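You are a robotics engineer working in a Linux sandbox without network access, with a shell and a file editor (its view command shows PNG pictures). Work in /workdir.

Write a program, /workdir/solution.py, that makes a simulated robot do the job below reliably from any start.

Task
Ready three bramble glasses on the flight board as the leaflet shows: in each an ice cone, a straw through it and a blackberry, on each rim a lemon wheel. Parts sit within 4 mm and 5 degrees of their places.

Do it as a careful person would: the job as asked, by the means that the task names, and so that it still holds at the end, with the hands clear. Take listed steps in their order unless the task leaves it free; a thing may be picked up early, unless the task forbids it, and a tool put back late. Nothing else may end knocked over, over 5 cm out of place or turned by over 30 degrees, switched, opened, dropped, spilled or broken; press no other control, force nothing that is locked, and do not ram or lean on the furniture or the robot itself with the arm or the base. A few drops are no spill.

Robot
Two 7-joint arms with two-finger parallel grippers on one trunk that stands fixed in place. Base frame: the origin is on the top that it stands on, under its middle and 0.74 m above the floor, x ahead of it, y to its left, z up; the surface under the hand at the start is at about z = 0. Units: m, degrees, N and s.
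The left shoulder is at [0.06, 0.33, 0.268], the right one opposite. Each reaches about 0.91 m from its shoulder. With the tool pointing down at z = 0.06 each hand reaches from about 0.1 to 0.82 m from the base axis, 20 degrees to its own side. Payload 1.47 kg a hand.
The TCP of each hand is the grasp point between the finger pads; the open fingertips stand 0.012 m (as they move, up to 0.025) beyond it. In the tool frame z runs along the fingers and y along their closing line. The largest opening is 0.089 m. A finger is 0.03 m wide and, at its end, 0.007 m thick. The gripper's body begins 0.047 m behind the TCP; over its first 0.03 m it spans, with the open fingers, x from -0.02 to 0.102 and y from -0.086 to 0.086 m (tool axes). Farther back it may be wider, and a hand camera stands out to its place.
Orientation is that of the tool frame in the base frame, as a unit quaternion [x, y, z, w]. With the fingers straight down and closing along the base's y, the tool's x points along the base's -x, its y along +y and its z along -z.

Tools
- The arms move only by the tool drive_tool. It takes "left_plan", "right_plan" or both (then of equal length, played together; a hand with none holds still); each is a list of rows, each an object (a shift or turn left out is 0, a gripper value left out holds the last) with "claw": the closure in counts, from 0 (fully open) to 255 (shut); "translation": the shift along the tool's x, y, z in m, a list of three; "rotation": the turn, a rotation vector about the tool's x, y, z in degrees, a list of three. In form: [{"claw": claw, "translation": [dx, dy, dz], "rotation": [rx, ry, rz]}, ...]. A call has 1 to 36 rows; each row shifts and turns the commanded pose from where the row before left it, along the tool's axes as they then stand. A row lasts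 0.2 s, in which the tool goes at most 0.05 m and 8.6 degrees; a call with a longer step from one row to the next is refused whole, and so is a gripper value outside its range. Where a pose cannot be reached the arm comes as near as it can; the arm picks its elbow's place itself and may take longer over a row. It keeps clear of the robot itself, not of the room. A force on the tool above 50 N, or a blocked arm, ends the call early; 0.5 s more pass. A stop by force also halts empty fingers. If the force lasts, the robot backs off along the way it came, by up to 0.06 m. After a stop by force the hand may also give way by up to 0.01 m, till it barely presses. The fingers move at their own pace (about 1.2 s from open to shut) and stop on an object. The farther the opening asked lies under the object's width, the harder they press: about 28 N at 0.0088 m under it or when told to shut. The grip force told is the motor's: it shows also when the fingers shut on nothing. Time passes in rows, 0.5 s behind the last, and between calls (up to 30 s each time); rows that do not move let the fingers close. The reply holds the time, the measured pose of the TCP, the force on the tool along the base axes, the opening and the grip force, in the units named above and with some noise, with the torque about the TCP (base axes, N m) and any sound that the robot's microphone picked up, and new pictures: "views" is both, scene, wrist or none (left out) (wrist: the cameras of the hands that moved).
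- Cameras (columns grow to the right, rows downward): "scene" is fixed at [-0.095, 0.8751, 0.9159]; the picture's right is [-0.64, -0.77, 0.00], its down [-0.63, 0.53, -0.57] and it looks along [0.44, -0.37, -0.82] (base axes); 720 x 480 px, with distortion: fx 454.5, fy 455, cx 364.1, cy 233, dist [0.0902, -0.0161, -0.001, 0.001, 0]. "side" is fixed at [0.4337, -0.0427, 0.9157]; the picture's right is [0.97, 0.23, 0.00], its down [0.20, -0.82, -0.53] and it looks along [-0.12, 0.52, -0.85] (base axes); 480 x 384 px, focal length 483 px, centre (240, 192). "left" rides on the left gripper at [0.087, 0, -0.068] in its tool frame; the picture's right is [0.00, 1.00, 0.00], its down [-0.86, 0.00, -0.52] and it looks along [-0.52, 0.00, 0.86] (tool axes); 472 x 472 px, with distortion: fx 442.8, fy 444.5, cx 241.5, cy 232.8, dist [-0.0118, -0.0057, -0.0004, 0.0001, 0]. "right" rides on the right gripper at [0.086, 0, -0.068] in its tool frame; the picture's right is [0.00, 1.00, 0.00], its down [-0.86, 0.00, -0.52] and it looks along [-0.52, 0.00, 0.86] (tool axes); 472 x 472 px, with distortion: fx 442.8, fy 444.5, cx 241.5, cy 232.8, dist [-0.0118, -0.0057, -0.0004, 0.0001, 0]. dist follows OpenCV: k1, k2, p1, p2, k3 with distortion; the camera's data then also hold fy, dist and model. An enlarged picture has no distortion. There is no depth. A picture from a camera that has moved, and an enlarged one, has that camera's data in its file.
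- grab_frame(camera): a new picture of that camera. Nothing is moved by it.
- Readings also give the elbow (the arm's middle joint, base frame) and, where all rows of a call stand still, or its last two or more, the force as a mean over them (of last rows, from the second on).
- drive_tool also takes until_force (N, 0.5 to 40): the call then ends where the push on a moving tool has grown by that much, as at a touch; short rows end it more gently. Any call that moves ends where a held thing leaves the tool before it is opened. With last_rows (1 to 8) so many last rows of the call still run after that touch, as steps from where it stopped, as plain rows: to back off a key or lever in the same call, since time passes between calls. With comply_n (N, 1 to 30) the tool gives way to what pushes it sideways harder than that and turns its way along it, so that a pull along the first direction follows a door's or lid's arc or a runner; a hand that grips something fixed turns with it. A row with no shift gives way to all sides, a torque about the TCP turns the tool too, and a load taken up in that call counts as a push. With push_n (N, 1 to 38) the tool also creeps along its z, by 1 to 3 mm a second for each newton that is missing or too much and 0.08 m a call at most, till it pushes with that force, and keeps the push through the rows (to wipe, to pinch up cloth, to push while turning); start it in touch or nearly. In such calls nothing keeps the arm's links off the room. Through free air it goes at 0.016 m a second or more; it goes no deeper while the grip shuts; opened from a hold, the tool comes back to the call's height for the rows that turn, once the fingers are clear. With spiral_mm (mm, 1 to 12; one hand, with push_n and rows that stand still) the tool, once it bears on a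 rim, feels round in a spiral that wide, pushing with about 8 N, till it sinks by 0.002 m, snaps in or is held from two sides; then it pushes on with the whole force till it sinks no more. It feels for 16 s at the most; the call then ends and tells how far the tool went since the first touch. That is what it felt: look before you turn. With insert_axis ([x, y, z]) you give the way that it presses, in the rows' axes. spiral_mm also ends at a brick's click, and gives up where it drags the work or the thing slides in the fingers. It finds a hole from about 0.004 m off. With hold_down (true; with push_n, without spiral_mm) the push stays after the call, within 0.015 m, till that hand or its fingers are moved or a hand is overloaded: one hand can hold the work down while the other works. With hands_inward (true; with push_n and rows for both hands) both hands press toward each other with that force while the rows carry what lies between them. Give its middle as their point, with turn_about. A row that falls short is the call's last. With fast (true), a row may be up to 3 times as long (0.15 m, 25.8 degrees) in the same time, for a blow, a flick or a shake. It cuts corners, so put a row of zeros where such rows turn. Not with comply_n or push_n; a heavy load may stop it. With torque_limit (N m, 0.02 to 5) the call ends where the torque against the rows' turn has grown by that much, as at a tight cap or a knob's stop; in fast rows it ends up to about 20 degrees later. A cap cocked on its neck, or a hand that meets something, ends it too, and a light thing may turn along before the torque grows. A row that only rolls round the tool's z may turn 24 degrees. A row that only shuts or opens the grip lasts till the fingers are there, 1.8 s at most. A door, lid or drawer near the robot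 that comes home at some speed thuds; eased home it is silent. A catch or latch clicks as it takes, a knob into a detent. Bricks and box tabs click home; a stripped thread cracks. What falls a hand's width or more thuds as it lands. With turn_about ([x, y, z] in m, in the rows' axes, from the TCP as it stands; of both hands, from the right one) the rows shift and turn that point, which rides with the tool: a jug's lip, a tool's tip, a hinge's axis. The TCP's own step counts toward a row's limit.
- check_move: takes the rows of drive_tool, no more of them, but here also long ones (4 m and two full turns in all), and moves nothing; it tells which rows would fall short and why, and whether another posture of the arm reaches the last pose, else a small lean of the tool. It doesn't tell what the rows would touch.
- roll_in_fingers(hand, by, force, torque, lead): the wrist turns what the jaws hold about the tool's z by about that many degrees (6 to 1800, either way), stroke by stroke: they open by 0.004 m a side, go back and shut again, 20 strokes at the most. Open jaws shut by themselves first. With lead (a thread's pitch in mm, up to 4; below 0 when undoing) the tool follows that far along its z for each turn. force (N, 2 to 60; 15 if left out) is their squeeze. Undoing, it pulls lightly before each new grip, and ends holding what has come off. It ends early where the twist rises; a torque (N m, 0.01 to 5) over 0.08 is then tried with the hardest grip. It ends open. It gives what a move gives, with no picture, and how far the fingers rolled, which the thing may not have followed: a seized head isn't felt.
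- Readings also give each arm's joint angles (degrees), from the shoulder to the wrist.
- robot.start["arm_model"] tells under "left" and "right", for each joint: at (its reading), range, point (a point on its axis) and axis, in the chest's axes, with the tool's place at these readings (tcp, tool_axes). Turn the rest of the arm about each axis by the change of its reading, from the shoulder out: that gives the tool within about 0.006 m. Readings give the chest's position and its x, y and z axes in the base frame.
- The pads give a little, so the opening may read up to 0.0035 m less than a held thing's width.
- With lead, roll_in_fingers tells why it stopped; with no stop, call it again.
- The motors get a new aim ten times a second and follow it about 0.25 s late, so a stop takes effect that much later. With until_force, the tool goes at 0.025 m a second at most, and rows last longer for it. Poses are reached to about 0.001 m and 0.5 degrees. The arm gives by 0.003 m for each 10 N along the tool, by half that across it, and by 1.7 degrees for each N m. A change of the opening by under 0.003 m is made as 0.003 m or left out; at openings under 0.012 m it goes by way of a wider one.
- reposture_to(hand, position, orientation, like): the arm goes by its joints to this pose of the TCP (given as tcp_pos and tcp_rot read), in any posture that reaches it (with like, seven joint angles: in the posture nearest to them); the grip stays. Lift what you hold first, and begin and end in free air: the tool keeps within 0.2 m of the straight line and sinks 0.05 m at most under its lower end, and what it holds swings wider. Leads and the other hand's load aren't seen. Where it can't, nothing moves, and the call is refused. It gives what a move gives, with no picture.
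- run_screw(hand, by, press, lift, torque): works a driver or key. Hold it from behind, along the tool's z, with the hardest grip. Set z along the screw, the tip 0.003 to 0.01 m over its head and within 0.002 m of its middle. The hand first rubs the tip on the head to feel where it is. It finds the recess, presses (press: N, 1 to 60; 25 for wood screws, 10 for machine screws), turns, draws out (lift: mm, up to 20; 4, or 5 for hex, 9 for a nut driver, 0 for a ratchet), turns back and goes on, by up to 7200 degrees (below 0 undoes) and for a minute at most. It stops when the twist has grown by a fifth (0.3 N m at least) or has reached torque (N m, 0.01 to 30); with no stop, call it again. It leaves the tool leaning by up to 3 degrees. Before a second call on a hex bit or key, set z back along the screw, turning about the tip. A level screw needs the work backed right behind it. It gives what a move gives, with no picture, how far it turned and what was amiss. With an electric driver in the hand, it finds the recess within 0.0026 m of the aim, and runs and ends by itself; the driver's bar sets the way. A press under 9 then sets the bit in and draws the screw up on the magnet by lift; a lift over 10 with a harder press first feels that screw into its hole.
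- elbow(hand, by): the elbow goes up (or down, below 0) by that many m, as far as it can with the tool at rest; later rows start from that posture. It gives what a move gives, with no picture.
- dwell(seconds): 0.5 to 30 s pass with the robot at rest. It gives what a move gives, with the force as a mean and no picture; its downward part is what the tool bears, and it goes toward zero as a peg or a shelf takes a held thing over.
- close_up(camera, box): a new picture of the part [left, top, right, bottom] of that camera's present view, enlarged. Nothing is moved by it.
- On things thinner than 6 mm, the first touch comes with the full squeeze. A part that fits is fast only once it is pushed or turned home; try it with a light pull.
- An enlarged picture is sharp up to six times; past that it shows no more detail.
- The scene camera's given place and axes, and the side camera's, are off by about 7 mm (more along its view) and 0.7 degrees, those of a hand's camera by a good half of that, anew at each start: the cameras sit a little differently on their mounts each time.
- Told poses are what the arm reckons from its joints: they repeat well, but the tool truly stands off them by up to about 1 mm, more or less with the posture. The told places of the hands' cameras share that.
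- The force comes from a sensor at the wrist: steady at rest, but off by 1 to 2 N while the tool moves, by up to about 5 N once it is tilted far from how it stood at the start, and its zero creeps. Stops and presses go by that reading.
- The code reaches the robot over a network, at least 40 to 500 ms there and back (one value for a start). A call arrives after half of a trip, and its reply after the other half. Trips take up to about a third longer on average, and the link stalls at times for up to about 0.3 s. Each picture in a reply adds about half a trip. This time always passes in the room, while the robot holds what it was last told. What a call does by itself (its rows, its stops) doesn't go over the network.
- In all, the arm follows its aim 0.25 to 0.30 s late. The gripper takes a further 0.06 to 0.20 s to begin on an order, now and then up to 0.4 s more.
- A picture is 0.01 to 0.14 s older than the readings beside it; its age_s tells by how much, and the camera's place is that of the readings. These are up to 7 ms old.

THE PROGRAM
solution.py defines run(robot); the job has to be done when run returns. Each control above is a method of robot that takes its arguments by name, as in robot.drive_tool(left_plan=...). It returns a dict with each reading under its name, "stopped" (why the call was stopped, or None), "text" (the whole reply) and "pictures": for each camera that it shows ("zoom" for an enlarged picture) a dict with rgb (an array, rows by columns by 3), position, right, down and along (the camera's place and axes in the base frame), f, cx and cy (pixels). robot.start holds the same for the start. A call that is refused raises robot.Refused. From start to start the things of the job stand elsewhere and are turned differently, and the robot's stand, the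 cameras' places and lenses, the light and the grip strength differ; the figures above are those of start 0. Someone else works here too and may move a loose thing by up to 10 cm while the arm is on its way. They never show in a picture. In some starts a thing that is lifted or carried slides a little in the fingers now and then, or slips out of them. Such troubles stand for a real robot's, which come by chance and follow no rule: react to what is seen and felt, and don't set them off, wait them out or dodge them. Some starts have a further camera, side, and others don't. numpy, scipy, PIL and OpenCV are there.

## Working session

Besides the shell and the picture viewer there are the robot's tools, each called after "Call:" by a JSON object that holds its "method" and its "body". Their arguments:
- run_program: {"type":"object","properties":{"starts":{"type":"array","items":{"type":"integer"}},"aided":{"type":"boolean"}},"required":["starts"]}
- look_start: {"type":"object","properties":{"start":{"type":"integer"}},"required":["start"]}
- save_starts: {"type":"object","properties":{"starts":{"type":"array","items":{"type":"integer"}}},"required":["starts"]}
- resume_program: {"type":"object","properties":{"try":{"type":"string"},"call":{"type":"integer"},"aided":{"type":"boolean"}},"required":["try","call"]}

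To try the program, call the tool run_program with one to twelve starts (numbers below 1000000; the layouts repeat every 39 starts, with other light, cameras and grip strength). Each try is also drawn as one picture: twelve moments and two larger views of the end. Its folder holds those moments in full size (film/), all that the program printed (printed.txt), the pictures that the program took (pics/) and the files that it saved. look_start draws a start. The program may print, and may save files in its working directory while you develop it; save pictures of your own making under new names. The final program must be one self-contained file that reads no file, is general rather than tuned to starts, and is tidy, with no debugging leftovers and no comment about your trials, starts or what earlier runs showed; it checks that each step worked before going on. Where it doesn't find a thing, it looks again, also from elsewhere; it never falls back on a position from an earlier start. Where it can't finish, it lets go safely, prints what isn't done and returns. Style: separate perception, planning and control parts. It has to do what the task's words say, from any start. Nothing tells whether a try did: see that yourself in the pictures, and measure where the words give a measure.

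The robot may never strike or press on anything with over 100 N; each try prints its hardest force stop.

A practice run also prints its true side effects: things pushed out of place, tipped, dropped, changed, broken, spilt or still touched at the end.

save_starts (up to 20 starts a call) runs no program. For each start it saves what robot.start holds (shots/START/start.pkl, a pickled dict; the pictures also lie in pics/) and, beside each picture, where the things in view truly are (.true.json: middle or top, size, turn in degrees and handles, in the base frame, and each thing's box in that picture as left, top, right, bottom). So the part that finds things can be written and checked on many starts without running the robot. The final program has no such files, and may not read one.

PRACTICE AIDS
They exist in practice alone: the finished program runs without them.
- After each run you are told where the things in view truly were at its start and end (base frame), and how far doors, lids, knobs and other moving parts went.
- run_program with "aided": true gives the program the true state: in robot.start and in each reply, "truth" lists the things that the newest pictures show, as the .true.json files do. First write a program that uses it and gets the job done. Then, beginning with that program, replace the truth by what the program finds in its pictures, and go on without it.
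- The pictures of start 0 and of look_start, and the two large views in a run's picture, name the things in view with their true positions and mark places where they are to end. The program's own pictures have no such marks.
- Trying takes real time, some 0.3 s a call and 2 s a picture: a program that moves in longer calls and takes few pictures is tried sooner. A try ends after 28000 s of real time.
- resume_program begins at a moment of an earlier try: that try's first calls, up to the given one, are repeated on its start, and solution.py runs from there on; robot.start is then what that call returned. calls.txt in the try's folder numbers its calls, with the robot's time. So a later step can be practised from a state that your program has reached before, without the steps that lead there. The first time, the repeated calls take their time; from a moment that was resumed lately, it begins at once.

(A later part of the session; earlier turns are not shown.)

```bash
cd /workdir; cat runs/035_start1/log.txt
```

```text
(25, 36) 0.0002 0.25 | 36.3>0.30 35.9>0.10 36.3>0.30 35.5>0.70 35.5>0.70 35.5>0.70 35.5>0.50 35.5>0.70
(60, 30) 0.0002 0.70 | 29.6>0.75 29.6>0.75 29.6>0.75 29.6>0.75 29.6>0.75 29.6>0.75 29.6>0.75 29.6>0.75
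(0, 32) 0.0002 0.15 | 32.0>0.85 32.0>0.85 32.0>0.85 32.0>0.85 32.0>0.85 32.0>0.85 32.0>0.85 32.0>0.85
(26, 36, 26, 36, 26, 36) 0.0002 0.25 | 35.9>0.90 35.9>0.10 35.5>0.50 36.3>0.30 35.9>0.90 36.3>0.30 35.9>0.10 35.9>0.10
(26, 36, 26, 36, 26, 36) 0 0.25 | 36.3>0.30 36.3>0.30 36.3>0.30 35.5>0.50 35.9>0.10 35.5>0.70 36.3>0.30 36.3>0.30
(25.5, 36.3, 26.2, 35.1, 27.7, 33) 0 0.25 | 33.1>0.31 33.1>0.31 33.1>0.31 33.1>0.31 33.1>0.10 33.1>0.31 33.1>0.31 33.1>0.31
(88.8, 30) 0.0002 0.75 | 29.6>0.75 30.4>0.55 29.6>0.45 29.6>0.75 30.0>0.85 30.8>0.75 30.4>0.55 29.6>0.45
(7,) 0 0.75 | 7.4>0.51 7.0>0.15 5.9>0.15 6.2>0.25 6.6>0.85 7.4>0.75 7.4>0.75 7.4>0.55
```

```bash
cd /workdir && ls parts dev && wc -l parts/*.py && cat parts/00_head.py parts/10_geometry.py
```

```text
dev:
base.py
build.py
cam.py
carve.py
data.py
debug.py
exp1.py
exp2.py
exp3.py
exp4.py
exp4h.py
exp5.py
exp6.py
feas.py
fit2.py
fitself.py
job_aided.py
kin.py
kin0.py
lay.py
m_a.jpg
m_b.jpg
meas.py
mont.py
mounts.pkl
ov.py
p1.txt
p2.txt
plantest.py
room.py
selfdata.pkl
sol.py
summ.py
t.py
tcal.py
tchain.py
tfit.py
theld.py
true_matches.pkl
true_mounts.pkl
tsearch.py
tstock.py
tsurvey.py
ttrue.py
v.jpg
v.png

parts:
00_head.py
10_geometry.py
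20_view.py
22_search.py
23_fit.py
24_find.py
26_scene.py
30_planning.py
35_handling.py
40_control.py
50_job.py
   56 parts/00_head.py
  115 parts/10_geometry.py
  118 parts/20_view.py
  130 parts/22_search.py
  218 parts/23_fit.py
  108 parts/24_find.py
   49 parts/26_scene.py
  340 parts/30_planning.py
  107 parts/35_handling.py
  197 parts/40_control.py
  273 parts/50_job.py
 1711 total
"""Readies three bramble glasses on the flight board, in the order that the leaflet shows.

Parts of this file: measures, geometry, perception, planning, control, and the job itself.
Lengths are in m, angles in rad unless a name says otherwise; places are in the base frame.
"""
import copy
from contextlib import suppress
from dataclasses import dataclass, field, replace

import cv2
import numpy as np
from scipy import ndimage
from scipy.optimize import least_squares
from scipy.spatial.transform import Rotation

# ======================================================================================
# Measures of the parts, and their places according to the leaflet
# ======================================================================================

BOARD_LENGTH, BOARD_WIDTH, BOARD_TOP = 0.33, 0.11, 0.018
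SEAT_PITCH, SEAT_RADIUS, SEAT_FLOOR = 0.11, 0.0372, 0.011
GLASS_HEIGHT, RIM_RADIUS, LIP_RADIUS = 0.096, 0.0396, 0.0012
CONE_HEIGHT, CONE_FOOT_RADIUS, CONE_TOP_RADIUS, FUNNEL_RADIUS = 0.1, 0.028, 0.0108, 0.0062
STRAW_LENGTH, STRAW_RADIUS, STRAW_BORE = 0.16, 0.003, 0.0024
WHEEL_RADIUS, WHEEL_THICKNESS, SLOT_END = 0.021, 0.007, 0.002
BERRY_AXES = np.array([0.011, 0.0095, 0.009])

RIM_HEIGHT = SEAT_FLOOR + GLASS_HEIGHT      # of a seated glass


@dataclass(frozen=True, eq=False)
class Kind:
    """A kind of part. Its own z is up when it stands; the origin is its middle."""
    name: str
    stock_height: float     # of its middle, where it is laid out
    pitch: float            # between neighbours in their holder
    final_height: float     # of its middle, when it is in place
    offset: float           # of its place from the glass's axis
    bearing: float          # of its place, from the board's long axis
    posts: tuple            # upright cylinders that cover it: x, radius, top
    balls: tuple            # balls that cover it: x, z, radius


BOARD = Kind("flight board", 0.009, 0.0, 0.009, 0.0, 0.0, (), ())
GLASS = Kind("glass", 0.048, 0.14, 0.059, 0.0, 0.0, ((0, 0.041, 0.048),), ((0, -0.026, 0.043), (0, 0.026, 0.046)))
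CONE = Kind("ice cone", 0.054, 0.09, 0.076, 0.0, 0.0,
            ((0, 0.0125, 0.05), (0, 0.0155, 0.04), (0, 0.021, 0.022), (0, 0.029, -0.01)),
            ((0, -0.037, 0.031), (0, 0, 0.024), (0, 0.035, 0.017)))
STRAW = Kind("straw", 0.088, 0.045, 0.106, 0.0, 0.0, ((0, 0.004, 0.08),),
             tuple((0, z, 0.005) for z in np.arange(-0.077, 0.08, 0.014)))
WHEEL = Kind("lemon wheel", 0.032, 0.045, 0.105, RIM_RADIUS, np.radians(34.4),
             tuple((x, 0.005, top) for x, top in ((-0.017, 0.015), (-0.008, 0.021), (0, 0.021), (0.008, 0.021),
                                                  (0.017, 0.015))), ((0, 0, 0.021),))
BERRY = Kind("blackberry", 0.013, 0.046, 0.085, 0.027, np.radians(241.5), ((0, 0.011, 0.009),), ((0, 0, 0.011),))
KINDS = (GLASS, CONE, STRAW, WHEEL, BERRY)      # in the leaflet's order

# ======================================================================================
# Geometry
# ======================================================================================

UP = np.array([0.0, 0.0, 1.0])


def plane_rotation(angle, i, j):
    angle = np.asarray(angle, float)
    m = np.zeros(angle.shape + (3, 3))
    m[..., 3 - i - j, 3 - i - j] = 1
    m[..., i, i] = m[..., j, j] = np.cos(angle)
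    m[..., j, i] = np.sin(angle)
    m[..., i, j] = -np.sin(angle)
    return m


def rot_y(angle):
    return plane_rotation(angle, 2, 0)


def rot_z(angle):
    return plane_rotation(angle, 0, 1)


def rotvec_of(matrix):
    return Rotation.from_matrix(matrix).as_rotvec()


def matrix_of(rotvec):
    return Rotation.from_rotvec(rotvec).as_matrix()


def wrap(angle, period=2 * np.pi):
    return (angle + period / 2) % period - period / 2


def unit(v):
    return v / np.linalg.norm(v, axis=-1, keepdims=True)


def heading(angle):
    """The level unit vector(s) at this bearing."""
    return np.stack([np.cos(angle), np.sin(angle), np.zeros_like(angle, float)], -1)


def bearing(v):
    return np.arctan2(v[..., 1], v[..., 0])


def at_height(point, z):
    return np.array([point[0], point[1], z])


def level_distance(a, b):
    return float(np.hypot(a[0] - b[0], a[1] - b[1]))


def tool_axes(camera_bearing, lean=0.0):
    """Fingers down, the camera toward `camera_bearing`, the wrist leaning that way by `lean`."""
    return rot_z(camera_bearing) @ rot_y(lean) @ np.diag([1.0, -1.0, -1.0])


@dataclass(eq=False)
class Pose:
    pos: np.ndarray
    rot: np.ndarray

    def __matmul__(self, other):
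        return Pose(self.pos + self.rot @ other.pos, self.rot @ other.rot)

    def inverse(self):
        return Pose(-self.pos @ self.rot, self.rot.T)

    def apply(self, points):
        return self.pos + np.asarray(points) @ self.rot.T

    def shifted(self, by):
        return Pose(self.pos + by, self.rot)

    @property
    def yaw(self):
        return float(bearing(self.rot[:, 0]))

    @property
    def tilt(self):
        return float(np.arccos(np.clip(self.rot[2, 2], -1, 1)))


def standing(pos, yaw=0.0):
    return Pose(np.asarray(pos, float), rot_z(yaw))


@dataclass(eq=False)
class Part:
    kind: Kind
    pose: Pose

    @property
    def pos(self):
        return self.pose.pos

    def balls(self):
        shape = np.array(self.kind.balls)
        return np.c_[self.pose.apply(shape[:, [0, 0, 1]] * [1, 0, 1]), shape[:, 2]]

    def posts(self):
        if self.pose.tilt > 0.2:
            balls = self.balls()
            return np.c_[balls[:, :2], balls[:, 3], balls[:, 2] + balls[:, 3]]
        shape = np.array(self.kind.posts)
        tops = self.pose.apply(shape[:, [0, 0, 2]] * [1, 0, 1])
        return np.c_[tops[:, :2], shape[:, 1], tops[:, 2]]
```

```bash
cd /workdir && cat parts/20_view.py parts/22_search.py
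```

```text
# ======================================================================================
# Perception: pictures
# ======================================================================================

def ramp(value, low, high):
    """0 at `low`, 1 at `high`, and level beyond both."""
    return np.clip((value - low) / (high - low), 0, 1)


COLOURS = {
    "wood": lambda red, warm: ramp(np.hypot(red, warm * np.where(warm > 0, 0.5, 1)), 0.15, 0.08),
    "brown": lambda red, warm: ramp(np.hypot(red + 0.02, warm + 0.18), 0.15, 0.07),
    "pale": lambda red, warm: ramp(np.hypot(red + 0.24, warm + 0.33), 0.25, 0.12),
    "yellow": lambda red, warm: ramp(warm - red, 0.15, 0.6),
    "purple": lambda red, warm: ramp(red - warm, 0.35, 1.1),
}


MIXES = {"grey": (1 / 3, 1 / 3, 1 / 3), "magenta": (1, -2, 1), "gold": (0.35, 0.65, -1)}


class Camera:
    """What has been learnt about a hand camera: how it sits on its mount, and how it renders the table's wood."""

    def __init__(self):
        self.mount = np.zeros(6)            # shift and rotation vector, in tool axes
        self.wood = np.array([0.26, 0.34])  # log(red / green), log(green / blue)


class View:
    """A hand camera's picture, freed of distortion."""

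    def __init__(self, camera, picture, tool, opening):
        self.camera, self.tool, self.opening = camera, tool, opening
        self.channels = {}
        self.told = Pose(np.array(picture["position"]), np.array([picture[k] for k in ("right", "down", "along")]).T)
        self.lens = np.array([[picture["f"], 0, picture["cx"]], [0, picture.get("fy", picture["f"]), picture["cy"]],
                              [0, 0, 1.0]])
        rgb = np.ascontiguousarray(picture["rgb"][..., :3], np.uint8)
        self.size = rgb.shape[1::-1]
        warp = cv2.initUndistortRectifyMap(self.lens, np.array(picture.get("dist", np.zeros(5)), float), None,
                                           self.lens, self.size, cv2.CV_32FC1)
        self.rgb = cv2.remap(rgb, *warp, cv2.INTER_CUBIC, borderMode=cv2.BORDER_REPLICATE)
        self.seen = cv2.remap(np.ones(rgb.shape[:2], np.uint8), *warp, cv2.INTER_NEAREST)
        half, tip = opening / 2, fingertip_reach(opening)
        finger = np.array([[x * wide, half + y, tip - back] for x in (-1, 1) for wide, y, back in (
            (0.016, -0.0002, -0.0007), (0.016, 0.009, -0.0007), (0.017, 0.016, 0.012), (0.022, 0.045, 0.06),
            (0.022, -0.0002, 0.06))])
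        for side in (1, -1):
            self.blank(tool.apply(finger * [1, side, 1]))

    def blank(self, solid):
        hull = cv2.convexHull(self.project(solid).astype(np.float32))
        cv2.fillConvexPoly(self.seen, np.round(hull).astype(np.int32), 0)

    def without(self, solid):
        """The same view, less what this convex solid hides."""
        other = copy.copy(self)
        other.seen, other.channels = self.seen.copy(), {}
        other.blank(solid)
        other.seen = cv2.erode(other.seen, np.ones((3, 3), np.uint8))
        return other

    def eye(self, mount=None):
        """The camera's true pose."""
        mount = self.camera.mount if mount is None else mount
        return Pose(self.told.pos + self.tool.rot @ mount[:3], matrix_of(self.tool.rot @ mount[3:]) @ self.told.rot)

    def project(self, points, mount=None):
        rays = self.eye(mount).inverse().apply(points) @ self.lens.T
        return rays[..., :2] / np.maximum(rays[..., 2:], 1e-3)

    def depth(self, points):
        return self.eye().inverse().apply(points)[..., 2]

    def pixel_size(self, points):
        """The length that one pixel covers at the points."""
        return np.maximum(self.depth(points), 0.02) / self.lens[0, 0]

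    def shows(self, points):
        return np.isfinite(sample(self.masked(np.zeros(self.seen.shape, np.float32)), self.project(points)))

    def masked(self, image):
        return np.where(self.seen > 0, image, np.nan).astype(np.float32)

    def logs(self, blur):
        return np.log(cv2.GaussianBlur(self.rgb.astype(np.float32), (0, 0), blur) + 8)

    def tints(self):
        """How much redder and how much less blue than the table's wood each pixel is."""
        logs = self.logs(0.9)
        return logs[..., 0] - logs[..., 1] - self.camera.wood[0], logs[..., 1] - logs[..., 2] - self.camera.wood[1]

    def channel(self, name):
        """One of the COLOURS, one of the MIXES over the brightness nearby, or the log of the brightness.

        It is NaN where the fingers hide the scene."""
        if name not in self.channels:
            if name in MIXES:
                rgb = cv2.GaussianBlur(self.rgb.astype(np.float32), (0, 0), 0.6)
                image = rgb @ MIXES[name] / (cv2.GaussianBlur(rgb.mean(2), (0, 0), 8) + 12)
            elif name in COLOURS:
                red, warm = self.tints()
                if name == "wood":      # overexposed wood has lost red
                    red = np.where(self.rgb[..., 0] > 250, np.maximum(red, 0), red)
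                image = COLOURS[name](red, warm)
            else:
                image = self.logs(0.6).mean(2)
            self.channels[name] = self.masked(image)
        return self.channels[name]


def sample(image, pixels):
    """The image's values at the pixels (..., 2); NaN outside it."""
    rows = np.asarray(pixels, np.float32).reshape(-1, np.atleast_2d(pixels).shape[-2], 2)
    return cv2.remap(image, rows, None, cv2.INTER_LINEAR, borderValue=np.nan).reshape(np.shape(pixels)[:-1])


# ======================================================================================
# Perception: searching the table
# ======================================================================================

class Grid:
    """Square cells over a stretch of the table; rows run along x, columns along y."""

    def __init__(self, low, high, cell=0.0015):
        self.low, self.cell = np.array(low[:2], float), cell
        self.shape = tuple(np.ceil((np.array(high[:2]) - self.low) / cell).astype(int))

    def places(self, index):
        return self.low + self.cell * np.asarray(index)

    def warp(self, view, image, z):
        """The picture as it falls on the level plane at height z."""
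        eye = view.eye()
        plane = np.array([[0, self.cell, 0], [self.cell, 0, 0], at_height(self.low, z) - eye.pos]).T
        return cv2.warpPerspective(image, view.lens @ eye.rot.T @ plane, self.shape[::-1], borderValue=np.nan,
                                   flags=cv2.INTER_LINEAR | cv2.WARP_INVERSE_MAP)

    def offsets(self, reach):
        steps = np.arange(-int(reach / self.cell) - 1, int(reach / self.cell) + 2) * self.cell
        return np.meshgrid(steps, steps, indexing="ij")

    def ring(self, inner, outer):
        radius = np.hypot(*self.offsets(outer))
        return (ramp(radius - inner, -self.cell / 2, self.cell / 2) if inner else 1) * ramp(
            radius - outer, self.cell / 2, -self.cell / 2)

    def mean(self, plan, kernel, least=0.7):
        """The plan's mean under the kernel, where at least that share of it was seen."""
        kernel, seen = (kernel / kernel.sum()).astype(np.float32), np.isfinite(plan)
        total, share = (cv2.filter2D(p.astype(np.float32), -1, kernel, borderType=cv2.BORDER_CONSTANT)
                        for p in (np.where(seen, plan, 0), seen))
        return np.where(share > least, total / np.maximum(share, least), np.nan)

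    def ring_mean(self, plan, inner, outer, least=0.7):
        return self.mean(plan, self.ring(inner, outer), least)

    def widest(self, plan, radius):
        """The greatest value within the radius; NaN stays."""
        grown = cv2.dilate(np.nan_to_num(plan, nan=-9.0).astype(np.float32), (self.ring(0, radius) > 0.5).astype(np.uint8))
        return np.where(np.isfinite(plan), grown, np.nan)


def glass_score(grid, view, z):
    """A thin dark ring at the height of the rim."""
    light = grid.warp(view, view.channel("light"), z + GLASS_HEIGHT / 2)
    lines = ramp(-grid.widest(-grid.widest(light, 0.004), 0.004) - light, 0.04, 0.25)
    rim, inside, outside = (grid.ring_mean(lines, RIM_RADIUS + a, RIM_RADIUS + b)
                            for a, b in ((-0.001, 0.001), (-0.006, -0.0035), (0.0035, 0.006)))
    return 1.4 * (rim - (inside + outside) / 2)


def cone_score(grid, view, z):
    """A grey hole in a pale ring, above a pale body."""
    light, pale = (grid.warp(view, view.channel(name), z + CONE_HEIGHT / 2) for name in ("light", "pale"))
    ring, square = (grid.ring_mean(plan, 0.0072, 0.0095) for plan in (light - 5, (light - 5) ** 2))
    contrast = ring - 1.5 * np.sqrt(np.abs(square - ring ** 2)) - grid.ring_mean(light - 5, 0, 0.0045)
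    body = grid.ring_mean(grid.warp(view, view.channel("pale"), z - 0.02), 0, 0.018, 0.4)
    return (ramp(contrast, 0.02, 0.14) * ramp(contrast, 1.3, 0.9) * ramp(grid.ring_mean(pale, 0, 0.0095), 0.6, 0.95)
            * ramp(body, 0.2, 0.6))


def straw_score(grid, view, z):
    """Something thin and purple at every height."""
    thin = []
    for height in z + np.linspace(-0.04, 0.075, 6):
        purple = grid.warp(view, view.channel("purple"), height)
        thin.append(grid.widest(purple - grid.widest(-grid.widest(-purple, 0.008), 0.008), 0.003))
    return 1.3 * np.mean(np.sort(thin, 0)[:4], 0)


def wheel_score(grid, view, z):
    """Yellow at the top of the rind and at the middle, and not much of it all round."""
    top, middle = (grid.warp(view, view.channel("yellow"), z + rise) for rise in (WHEEL_RADIUS - 0.002, 0))
    return (np.sqrt(np.abs(grid.ring_mean(top, 0, 0.004) * grid.ring_mean(middle, 0, 0.004)))
            * ramp(grid.ring_mean(top, 0, 0.018), 0.05, 0.3) * ramp(grid.ring_mean(middle, 0.027, 0.033), 0.45, 0.25))


def berry_score(grid, view, z):
    """A black spot of its size, with light all round."""
    light = grid.warp(view, view.channel("light"), z)
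    darkest = -grid.widest(-grid.ring_mean(light, 0, 0.003), 0.001)
    around = grid.ring(0.0145, 0.0155) > 0.3
    around = -cv2.dilate(np.nan_to_num(-darkest, nan=-9.0).astype(np.float32), around.astype(np.uint8))
    contrast = around - grid.ring_mean(light, 0.004, 0.008, 0.95)
    return ramp(contrast, 0.1, 0.9) * ramp(grid.ring_mean(grid.warp(view, view.channel("purple"), z), 0, 0.008), 0.4, 0.2)


SCORES = {GLASS: glass_score, CONE: cone_score, STRAW: straw_score, WHEEL: wheel_score, BERRY: berry_score}
APART = {GLASS: 0.06, CONE: 0.04, STRAW: 0.02, WHEEL: 0.025, BERRY: 0.017}     # two parts of a kind are, at least


def fused(plans):
    """The mean over the views that show each cell; one view alone counts for less."""
    seen = np.isfinite(plans).sum(0)
    return np.nansum(plans, 0) / (seen + 0.5)


def search(kind, views, grid, z, slack):
    """Likely places of standing parts with their middles at height z: (score, place), the best first."""
    score = fused([grid.widest(SCORES[kind](grid, view, z), slack) for view in views])
    score = cv2.GaussianBlur(score, (0, 0), max(slack / grid.cell / 2, 0.7))
    found = []
    while len(found) < 10 and score.max() > 0.1:
        index = np.unravel_index(score.argmax(), score.shape)
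        found.append((float(score[index]), at_height(grid.places(index), z)))
        cv2.circle(score, (int(index[1]), int(index[0])), int(APART[kind] / grid.cell), 0, -1)
    return found


def search_board(views, grid):
    """The board's likeliest pose, and its score: a brown oblong with bare wood round it."""
    brown, wood = (fused([grid.warp(view, view.channel(name), BOARD_TOP) for view in views]) for name in ("brown", "wood"))
    x, y = grid.offsets(0.2)
    best = (-np.inf, None)
    for yaw in np.radians(np.arange(0.0, 180, 3)):
        out = np.maximum(np.abs(x * np.cos(yaw) + y * np.sin(yaw)) - BOARD_LENGTH / 2,
                         np.abs(y * np.cos(yaw) - x * np.sin(yaw)) - BOARD_WIDTH / 2)
        inside, border = out < 0, (out > 0.003) & (out < 0.02)
        kernel = (inside / inside.sum() - border / border.sum()).astype(np.float32)
        score = cv2.filter2D((brown - wood / 2).astype(np.float32), -1, kernel)
        index = np.unravel_index(score.argmax(), score.shape)
        if score[index] > best[0]:
            best = (float(score[index]), standing(at_height(grid.places(index), BOARD_TOP / 2), yaw))
    return best
```

```bash
cd /workdir && cat parts/23_fit.py parts/24_find.py parts/26_scene.py
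```

```text
# ======================================================================================
# Perception: fitting outlines
# ======================================================================================

def circle(radius, z, count=48):
    return heading(np.arange(count) * 2 * np.pi / count) * radius + z * UP


BOARD_SOLID = np.array([[x * BOARD_LENGTH, y * BOARD_WIDTH, z * BOARD_TOP]
                        for x in (-0.5, 0.5) for y in (-0.5, 0.5) for z in (-0.5, 0.5)])
CONE_SOLID = np.vstack([circle(CONE_FOOT_RADIUS, -CONE_HEIGHT / 2), circle(CONE_TOP_RADIUS, CONE_HEIGHT / 2)])
STRAW_SOLID = np.vstack([circle(STRAW_RADIUS, z * STRAW_LENGTH, 12) for z in (-0.5, 0.5)])
WHEEL_SOLID = np.vstack([circle(WHEEL_RADIUS, y * WHEEL_THICKNESS)[:, [0, 2, 1]] for y in (-0.5, 0.5)])
BERRY_SOLID = np.vstack([circle(np.cos(a), np.sin(a), 32) for a in np.linspace(-1.5, 1.5, 17)]) * BERRY_AXES
GLASS_SOLID = np.vstack([circle(SEAT_RADIUS, -GLASS_HEIGHT / 2), circle(RIM_RADIUS + LIP_RADIUS, GLASS_HEIGHT / 2)])
SOLIDS = {GLASS: GLASS_SOLID, CONE: CONE_SOLID, STRAW: STRAW_SOLID, WHEEL: WHEEL_SOLID, BERRY: BERRY_SOLID}


@dataclass
class Trace:
    """Points of an outline in the part's frame, with their outward normals in one picture."""
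    view: View
    points: np.ndarray
    normals: np.ndarray
    cues: tuple             # (channel, sign, offset): `sign` times the channel falls outward at that offset
    weight: float = 1.0

    def responses(self, pose, shifts, side=1.1):
        """How well the picture shows the outline (0 to 1) at its pixels plus `shifts` (points, k, 2); NaN if hidden."""
        points, normals, total = pose.apply(self.points), self.normals[:, None], 0
        pixels, size = self.view.project(points)[:, None] + shifts, self.view.pixel_size(points)[:, None, None]
        for channel, sign, offset in self.cues:
            inner, outer = (sample(self.view.channel(channel), pixels + normals * (offset / size + s)) for s in (-side, side))
            fall = np.abs(inner - outer) if sign == 0 else np.maximum(sign * (inner - outer), 0)
            total = total + fall / (fall + (0.1 if channel in MIXES else 0.25))
        return total / len(self.cues)

    @property
    def weights(self):
        return np.full(len(self.points), 20 * self.weight / len(self.points))


def ring_trace(view, pose, points, cues, weight=1.0):
    pixels = view.project(pose.apply(points))
    along = np.roll(pixels, -1, 0) - np.roll(pixels, 1, 0)
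    normals = unit(along[:, ::-1] * [1, -1] + 1e-9)
    return Trace(view, points, normals * np.sign(np.sum(normals * (pixels - pixels.mean(0)))), cues, weight)


def silhouette_trace(view, pose, solid, cues, weight=1.0, count=80):
    """The outline of a convex solid; half of the points go by its length, half by its bending."""
    pixels = view.project(pose.apply(solid))
    first = cv2.convexHull(pixels.astype(np.float32), returnPoints=False)[:, 0]
    second = np.roll(first, -1)
    along = pixels[second] - pixels[first]
    length, bend = np.linalg.norm(along, axis=1), np.abs(wrap(bearing(along) - np.roll(bearing(along), 1)))
    ends = np.r_[0, np.cumsum(length / length.sum() + (bend + np.roll(bend, -1)) / (2 * bend.sum()))]
    place = np.interp((np.arange(count) + 0.5) * 2 / count, ends, np.arange(len(ends)))
    edge, share = place.astype(int), (0.1 + 0.8 * (place % 1))[:, None]
    normals = unit(along[edge, ::-1] * [1, -1] + 1e-9)
    return Trace(view, solid[first[edge]] * (1 - share) + solid[second[edge]] * share, normals, cues, weight)


def glass_traces(view, pose):
    lip = (("grey", 1, -LIP_RADIUS), ("grey", -1, LIP_RADIUS))
    return [ring_trace(view, pose, circle(RIM_RADIUS, GLASS_HEIGHT / 2 - LIP_RADIUS, 96), lip)]


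def cone_traces(view, pose):
    return [ring_trace(view, pose, circle(FUNNEL_RADIUS, CONE_HEIGHT / 2), (("grey", -1, 0),)),
            ring_trace(view, pose, circle(CONE_TOP_RADIUS, CONE_HEIGHT / 2), (("grey", 0, 0),)),
            silhouette_trace(view, pose, CONE_SOLID, (("grey", 0, 0),), 0.5)]


def straw_traces(view, pose):
    return [silhouette_trace(view, pose, STRAW_SOLID, (("magenta", 1, 0), ("purple", 1, 0), ("grey", -1, 0))),
            ring_trace(view, pose, circle(STRAW_BORE, STRAW_LENGTH / 2, 24), (("grey", -1, 0),), 0.5)]


def wheel_traces(view, pose):
    return [silhouette_trace(view, pose, WHEEL_SOLID, (("gold", 1, 0), ("grey", 0, 0)))]


def berry_traces(view, pose):
    return [silhouette_trace(view, pose, BERRY_SOLID, (("grey", -1, 0),))]


def board_traces(view, pose):
    seats = [ring_trace(view, pose, circle(SEAT_RADIUS, BOARD_TOP / 2) + [k * SEAT_PITCH, 0, 0], (("grey", -1, 0),), 0.5)
             for k in (-1, 0, 1)]
    return seats + [silhouette_trace(view, pose, BOARD_SOLID, (("grey", -1, 0), ("wood", -1, 0)), count=160)]


TRACES = {BOARD: board_traces, GLASS: glass_traces, CONE: cone_traces, STRAW: straw_traces, WHEEL: wheel_traces,
          BERRY: berry_traces}
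LEAST_QUALITY = {BOARD: 0.2, GLASS: 0.28, CONE: 0.24, STRAW: 0.42, WHEEL: 0.36, BERRY: 0.35}


def slide(direction, spread):
    """A freedom of a fit: a shift, with the spread to expect."""
    return np.r_[np.asarray(direction) * spread, 0, 0, 0]


def swivel(axis, spread):
    """A freedom of a fit: a turn about an axis through the fit's pivot, with the spread to expect."""
    return np.r_[0, 0, 0, np.asarray(axis) * spread]


def on_table(spread, turn=0.0):
    return [slide((1, 0, 0), spread), slide((0, 1, 0), spread)] + [swivel(UP, turn)] * (turn > 0)


@dataclass
class Fit:
    pose: Pose
    quality: float      # how well the pictures show the outline there, 0 to 1
    shown: float        # the share of the outline that the best picture has in view
    matches: list       # (trace, pixels found, weights)

    def confirms(self, kind):
        return self.quality > LEAST_QUALITY[kind] and self.shown > 0.2


def fit_outline(traces_of, views, start, freedoms, searched=3, pivot=None):
    """Moves a pose along its freedoms till its outline lies on the edges in the pictures.

    The first `searched` freedoms are tried out over 2.5 spreads; then each point is drawn to its nearest edge."""
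    freedoms, pivot = np.array(freedoms), start.pos if pivot is None else pivot
    count, searched = len(freedoms), min(searched, len(freedoms))
    views = [view for view in views if view.depth(start.pos) > 0.04]
    if not views:
        return Fit(start, 0.0, 0.0, [])

    def pose_at(x):
        twist = x @ freedoms
        turn = matrix_of(twist[3:])
        return Pose(pivot + twist[:3] + turn @ (start.pos - pivot), turn @ start.rot)

    def linearised(x):
        """The traces at x, and how their pixels move with each freedom (points, freedoms, 2)."""
        traces = [trace for view in views for trace in traces_of(view, pose_at(x))]
        poses = [pose_at(x + 0.01 * e) for e in np.vstack([np.zeros(count), np.eye(count)])]
        pixels = [np.stack([t.view.project(pose.apply(t.points)) for pose in poses], 1) for t in traces]
        return traces, [100 * (p[:, 1:] - p[:, :1]) for p in pixels]

    x, span = np.zeros(count), np.full(searched, 2.5)
    for _ in range(3):
        traces, motions = linearised(x)
        travel = 2 * span * np.percentile(np.linalg.norm(np.concatenate(motions)[:, :searched], axis=2), 90, axis=0)
        pace = max(1.5, (np.prod(travel + 3) / 3000) ** (1 / searched))
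        axes = [np.linspace(-s, s, 2 * int(t / pace / 2) + 3) for s, t in zip(span, travel)]
        trials = np.stack(np.meshgrid(*axes), -1).reshape(-1, searched)
        score = sum(t.weights @ np.nan_to_num(t.responses(pose_at(x), trials @ m[:, :searched], 0.6 + pace / 2), nan=0.15)
                    for t, m in zip(traces, motions)) / sum(t.weights.sum() for t in traces)
        x[:searched] += trials[np.argmax(score - 0.003 * ((x[:searched] + trials) ** 2).sum(1))]
        span = np.minimum(span, [2.5 * (axis[1] - axis[0]) for axis in axes])
        if pace == 1.5:
            break

    steps = np.arange(-7, 7.1, 0.5)
    for windows in ((3.0, 2.5, 2.0), (2.0, 1.6, 1.6), (1.6, 1.3, 1.3, 1.3)):
        traces, motions = linearised(x)
        normals, weights = (np.concatenate([getattr(t, name) for t in traces]) for name in ("normals", "weights"))
        pixels = np.concatenate([t.view.project(pose_at(x).apply(t.points)) for t in traces])
        slopes = np.einsum("nfp,np->nf", np.concatenate(motions), normals)
        raw = np.concatenate([t.responses(pose_at(x), t.normals[:, None] * steps[:, None]) for t in traces])
        response, change = np.nan_to_num(raw), np.zeros(count)
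        for window in windows:
            pull = response ** 6 * np.exp(-0.5 * ((steps - (slopes @ change)[:, None]) / window) ** 2)
            found = (pull @ steps) / (pull.sum(1) + 1e-12)
            trust = weights * pull.max(1) ** (1 / 3) / (1 + ((found - slopes @ change) / window * 2) ** 2) / 0.3 ** 2
            change = np.linalg.solve(slopes.T * trust @ slopes + np.eye(count), slopes.T @ (trust * found) - x)
        x = x + change
    off = np.abs(steps - (slopes @ change)[:, None])
    visible = np.isfinite(raw[:, len(steps) // 2])
    sharpness = (response * (off <= 1)).max(1) - np.average(response, 1, (off >= 3.5) + 1e-9)
    quality = float(sharpness @ (weights * visible) / max(weights @ visible, 1e-6))
    cuts = np.cumsum([len(t.points) for t in traces])[:-1]
    shown = max(part.mean() for part in np.array_split(visible, len(views)))
    return Fit(pose_at(x), quality, float(shown),
               list(zip(traces, np.split(pixels + normals * found[:, None], cuts), np.split(trust * visible, cuts))))


def fit_standing(part, views, spread):
    """Fits a part that stands where it is believed to, give or take about 2.5 times `spread`."""
    turn = {BOARD: 3 * spread, WHEEL: 0.1, BERRY: 0.2}.get(part.kind, 0)
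    return fit_outline(TRACES[part.kind], views, part.pose, on_table(spread, turn))


def fit_freely(part, views, spread):
    """Fits a part that may also stand too high or lean."""
    turns = [swivel(axis, 0.03) for axis in np.eye(3)[:3 if part.kind in (WHEEL, BERRY) else 2]]
    return fit_outline(TRACES[part.kind], views, part.pose, [slide(axis, spread) for axis in np.eye(3)] + turns)


def grip_axes(view):
    """The level direction in the plane of the pads, and the closing line."""
    return unit(np.cross(view.tool.rot[:, 1], UP)), view.tool.rot[:, 1]


def fit_gripped(part, view):
    """Fits a part that the fingers have closed on, while it still rests where it stood."""
    along, across = grip_axes(view)
    if part.kind is STRAW:
        freedoms = [swivel(across, 0.02), swivel(along, 0.006), slide(across, 0.0005)]
        return fit_outline(straw_traces, [view], part.pose, freedoms, pivot=part.pose.apply(-STRAW_LENGTH / 2 * UP))
    return fit_outline(TRACES[part.kind], [view], part.pose, [slide(along, 0.001), slide(across, 0.001)])


def fit_held(part, view):
    """Fits a carried part: it may have slid down, and a straw may have swung between the pads."""
    along, across = grip_axes(view)
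    freedoms = [slide(UP, 0.003), slide(across, 0.0007)]
    if part.kind is STRAW:
        freedoms = [swivel(across, 0.025), slide(UP, 0.0025), swivel(along, 0.006), slide(across, 0.0005)]
    return fit_outline(TRACES[part.kind], [view], part.pose, freedoms, pivot=view.tool.apply(0.015 * UP))


# ======================================================================================
# Perception: the camera's errors, the room and the parts
# ======================================================================================

def learn_wood(camera, views):
    """Sets the camera's idea of the wood to the commonest tint on the table before the robot."""
    grid = Grid((0.1, -0.3), (0.48, 0.48), 0.005)
    for reach in (0.3, 0.15, 0.1):
        tints = np.concatenate([np.stack([grid.warp(view, view.masked(tint), 0).ravel() for tint in view.tints()], 1)
                                for view in views])
        near = tints[np.linalg.norm(tints, axis=1) < reach]
        if len(near) > 200:
            camera.wood = camera.wood + np.median(near, 0)
    for view in views:
        view.channels.clear()


def calibrate(camera, views, landmarks):
    """Sets the camera's mount so that its pictures agree on parts that stand at known heights; corrects those too."""
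    def moved(part, change):
        return Pose(part.pos + [*change[:2], 0], rot_z(change[2]) @ part.pose.rot)

    def residuals(x):
        out = [x[:3] / 0.005, x[3:6] / 0.008, x[6:] / 0.05]
        for part, found, change in zip(landmarks, matches, x[6:].reshape(-1, 3)):
            pose = moved(part, change)
            out += [((trace.view.project(pose.apply(trace.points), x[:6]) - pixels) * trace.normals).sum(1) * np.sqrt(trust)
                    for trace, pixels, trust in found]
        return np.concatenate(out)

    for spread in (0.006, 0.003, 0.002):
        fits = [[fit_standing(part, [view], spread) for view in views] for part in landmarks]
        matches = [[match for fit in row if fit.confirms(part.kind) and fit.shown > 0.5 for match in fit.matches]
                   for part, row in zip(landmarks, fits)]
        solved = least_squares(residuals, np.r_[camera.mount, np.zeros(3 * len(landmarks))], loss="soft_l1", x_scale=0.003)
        camera.mount = solved.x[:6]
        for part, change in zip(landmarks, solved.x[6:].reshape(-1, 3)):
            part.pose = moved(part, change)


class Room:
    """The free space over the table, as far as it was seen: between the side wall, the easels and the back wall."""
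    EASEL_SLOPE, EASEL_TOP, CLUTTER_TOP, HOLDER_TOP = 0.57, 0.3, 0.19, 0.03
    PLAN = Grid((0.1, -1.0), (0.85, 1.3), 0.005)
    XS, YS = (low + 0.005 * np.arange(count) for low, count in zip(PLAN.low, PLAN.shape))

    def __init__(self):
        self.wall_y = 0.48
        self.back_x = 0.66
        self.free_x = np.full(len(self.YS), 0.47)   # for each y, how far ahead the table is free
        self.clutter_y = 2.0                        # to the right of this, unknown things may stand

    def measure(self, views):
        """Widens the free space to where the bare wood ends; small things that stand on the wood do not end it."""
        plans = np.array([self.PLAN.warp(view, view.channel("wood"), 0) for view in views])
        bare = ndimage.binary_opening(np.nan_to_num(plans).max(0) > 0.5, np.ones((3, 3)))
        self.wall_y = self.YS[bare[self.XS < 0.45].mean(0) > 0.3].max(initial=self.wall_y)
        self.back_x = self.XS[bare.sum(1) > 10].max(initial=self.back_x + 0.02) - 0.02
        ahead = self.XS > 0.4
        blocked = cv2.morphologyEx(np.uint8(~bare), cv2.MORPH_OPEN, np.ones((25, 25), np.uint8))[ahead]
        seen = np.isfinite(plans).any(0)[ahead]
        ends = blocked.argmax(0)
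        known = seen[ends, np.arange(len(ends))] & blocked.any(0)
        self.free_x = np.where(known, self.XS[ahead][ends], np.maximum(self.XS[ahead][ends], self.free_x))
        self.free_x[self.YS > self.wall_y - 0.02] = self.back_x

    def admits(self, point):
        """Whether a part could stand here."""
        return point[0] < np.interp(point[1], self.YS, self.free_x) and point[1] < self.wall_y

    def gap(self, centres, radii):
        """The least gap (n) between balls (n, k, 3) and the room. Only thin parts may come down to the table."""
        x, y, z = centres[..., 0], centres[..., 1], centres[..., 2]
        column = np.clip(np.round((y - self.YS[0]) / self.PLAN.cell).astype(int), 0, len(self.YS) - 1)
        free_x = ndimage.minimum_filter1d(self.free_x, 13)[column]
        easel = np.maximum((free_x + self.EASEL_SLOPE * z - x) / np.hypot(1, self.EASEL_SLOPE), z - self.EASEL_TOP)
        clutter = np.maximum(y - self.clutter_y, z - self.CLUTTER_TOP)
        floor = z - np.where(radii >= 0.02, self.HOLDER_TOP, -0.03)
        gap = np.min([self.wall_y - y, self.back_x - x, easel, clutter, floor], 0)
        return (gap - radii).min(-1)


def find_standing(kind, views, grid, room, heights):
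    """The standing parts of one kind that the views show on the grid, the likeliest first.

    Stock is laid out in rows, so a part with a neighbour at the holder's pitch is likelier than one without."""
    found = []
    for z in heights:
        for score, place in search(kind, views, grid, z, 0.002):
            showing = [view for view in views if view.shows(place + SOLIDS[kind][:, 2].max() * UP)]
            yaws = np.arange(0, np.pi, 0.4) if kind in (WHEEL, BERRY) else [0.0]
            fit = max((fit_standing(Part(kind, standing(place, yaw)), showing, 0.003) for yaw in yaws),
                      key=lambda fit: fit.quality)
            if room.admits(place) and fit.quality > 0.6 * LEAST_QUALITY[kind]:
                found.append((np.sqrt(score) * fit.quality ** 2, Part(kind, fit.pose)))

    def merit(entry):
        in_row = any(abs(level_distance(entry[1].pos, other.pos) - kind.pitch) < 0.003 and worth > entry[0] / 3
                     for worth, other in found)
        return entry[0] * (1 + 2 * in_row)

    parts = []
    for _, part in sorted(found, key=merit, reverse=True):
        if all(level_distance(part.pos, other.pos) > APART[kind] for other in parts):
            parts.append(part)
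    return parts


class Station:
    """One seat of the board, with the parts that have been put there."""

    def __init__(self, board, index):
        self.board, self.index, self.parts = board, index, {}

    @property
    def seat(self):
        return self.board.pose.apply([self.index * SEAT_PITCH, 0, 0])

    def base(self, kind):
        """The part that receives one of this kind, or None if it is not there yet."""
        return self.board if kind is GLASS else self.parts.get(CONE if kind is STRAW else GLASS)

    def axis(self, kind):
        """A point on the axis round which a part of this kind is placed."""
        return self.seat if kind is GLASS else self.base(kind).pos


class Scene:
    """What is believed about the room and the job's things."""

    def __init__(self):
        self.room = Room()
        self.board = None
        self.stations = []
        self.stock = []         # the parts that are not on the board

    def set_board(self, board):
        self.board = board
        self.stations = sorted((Station(board, index) for index in (-1, 0, 1)),
                               key=lambda station: level_distance(station.seat, SHOULDER["left"]))

    def move_board(self, pose):
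        """The board was found elsewhere; what stands on it has gone along."""
        change = pose @ self.board.pose.inverse()
        for part in self.placed() + [self.board]:
            part.pose = change @ part.pose

    def placed(self, kind=None):
        return [part for station in self.stations for part in station.parts.values() if kind in (None, part.kind)]

    def stocked(self, kind):
        return [part for part in self.stock if part.kind is kind]

    def posts(self, without=()):
        return np.vstack([np.zeros((0, 4))] + [part.posts() for part in self.stock + self.placed() if part not in without])
```

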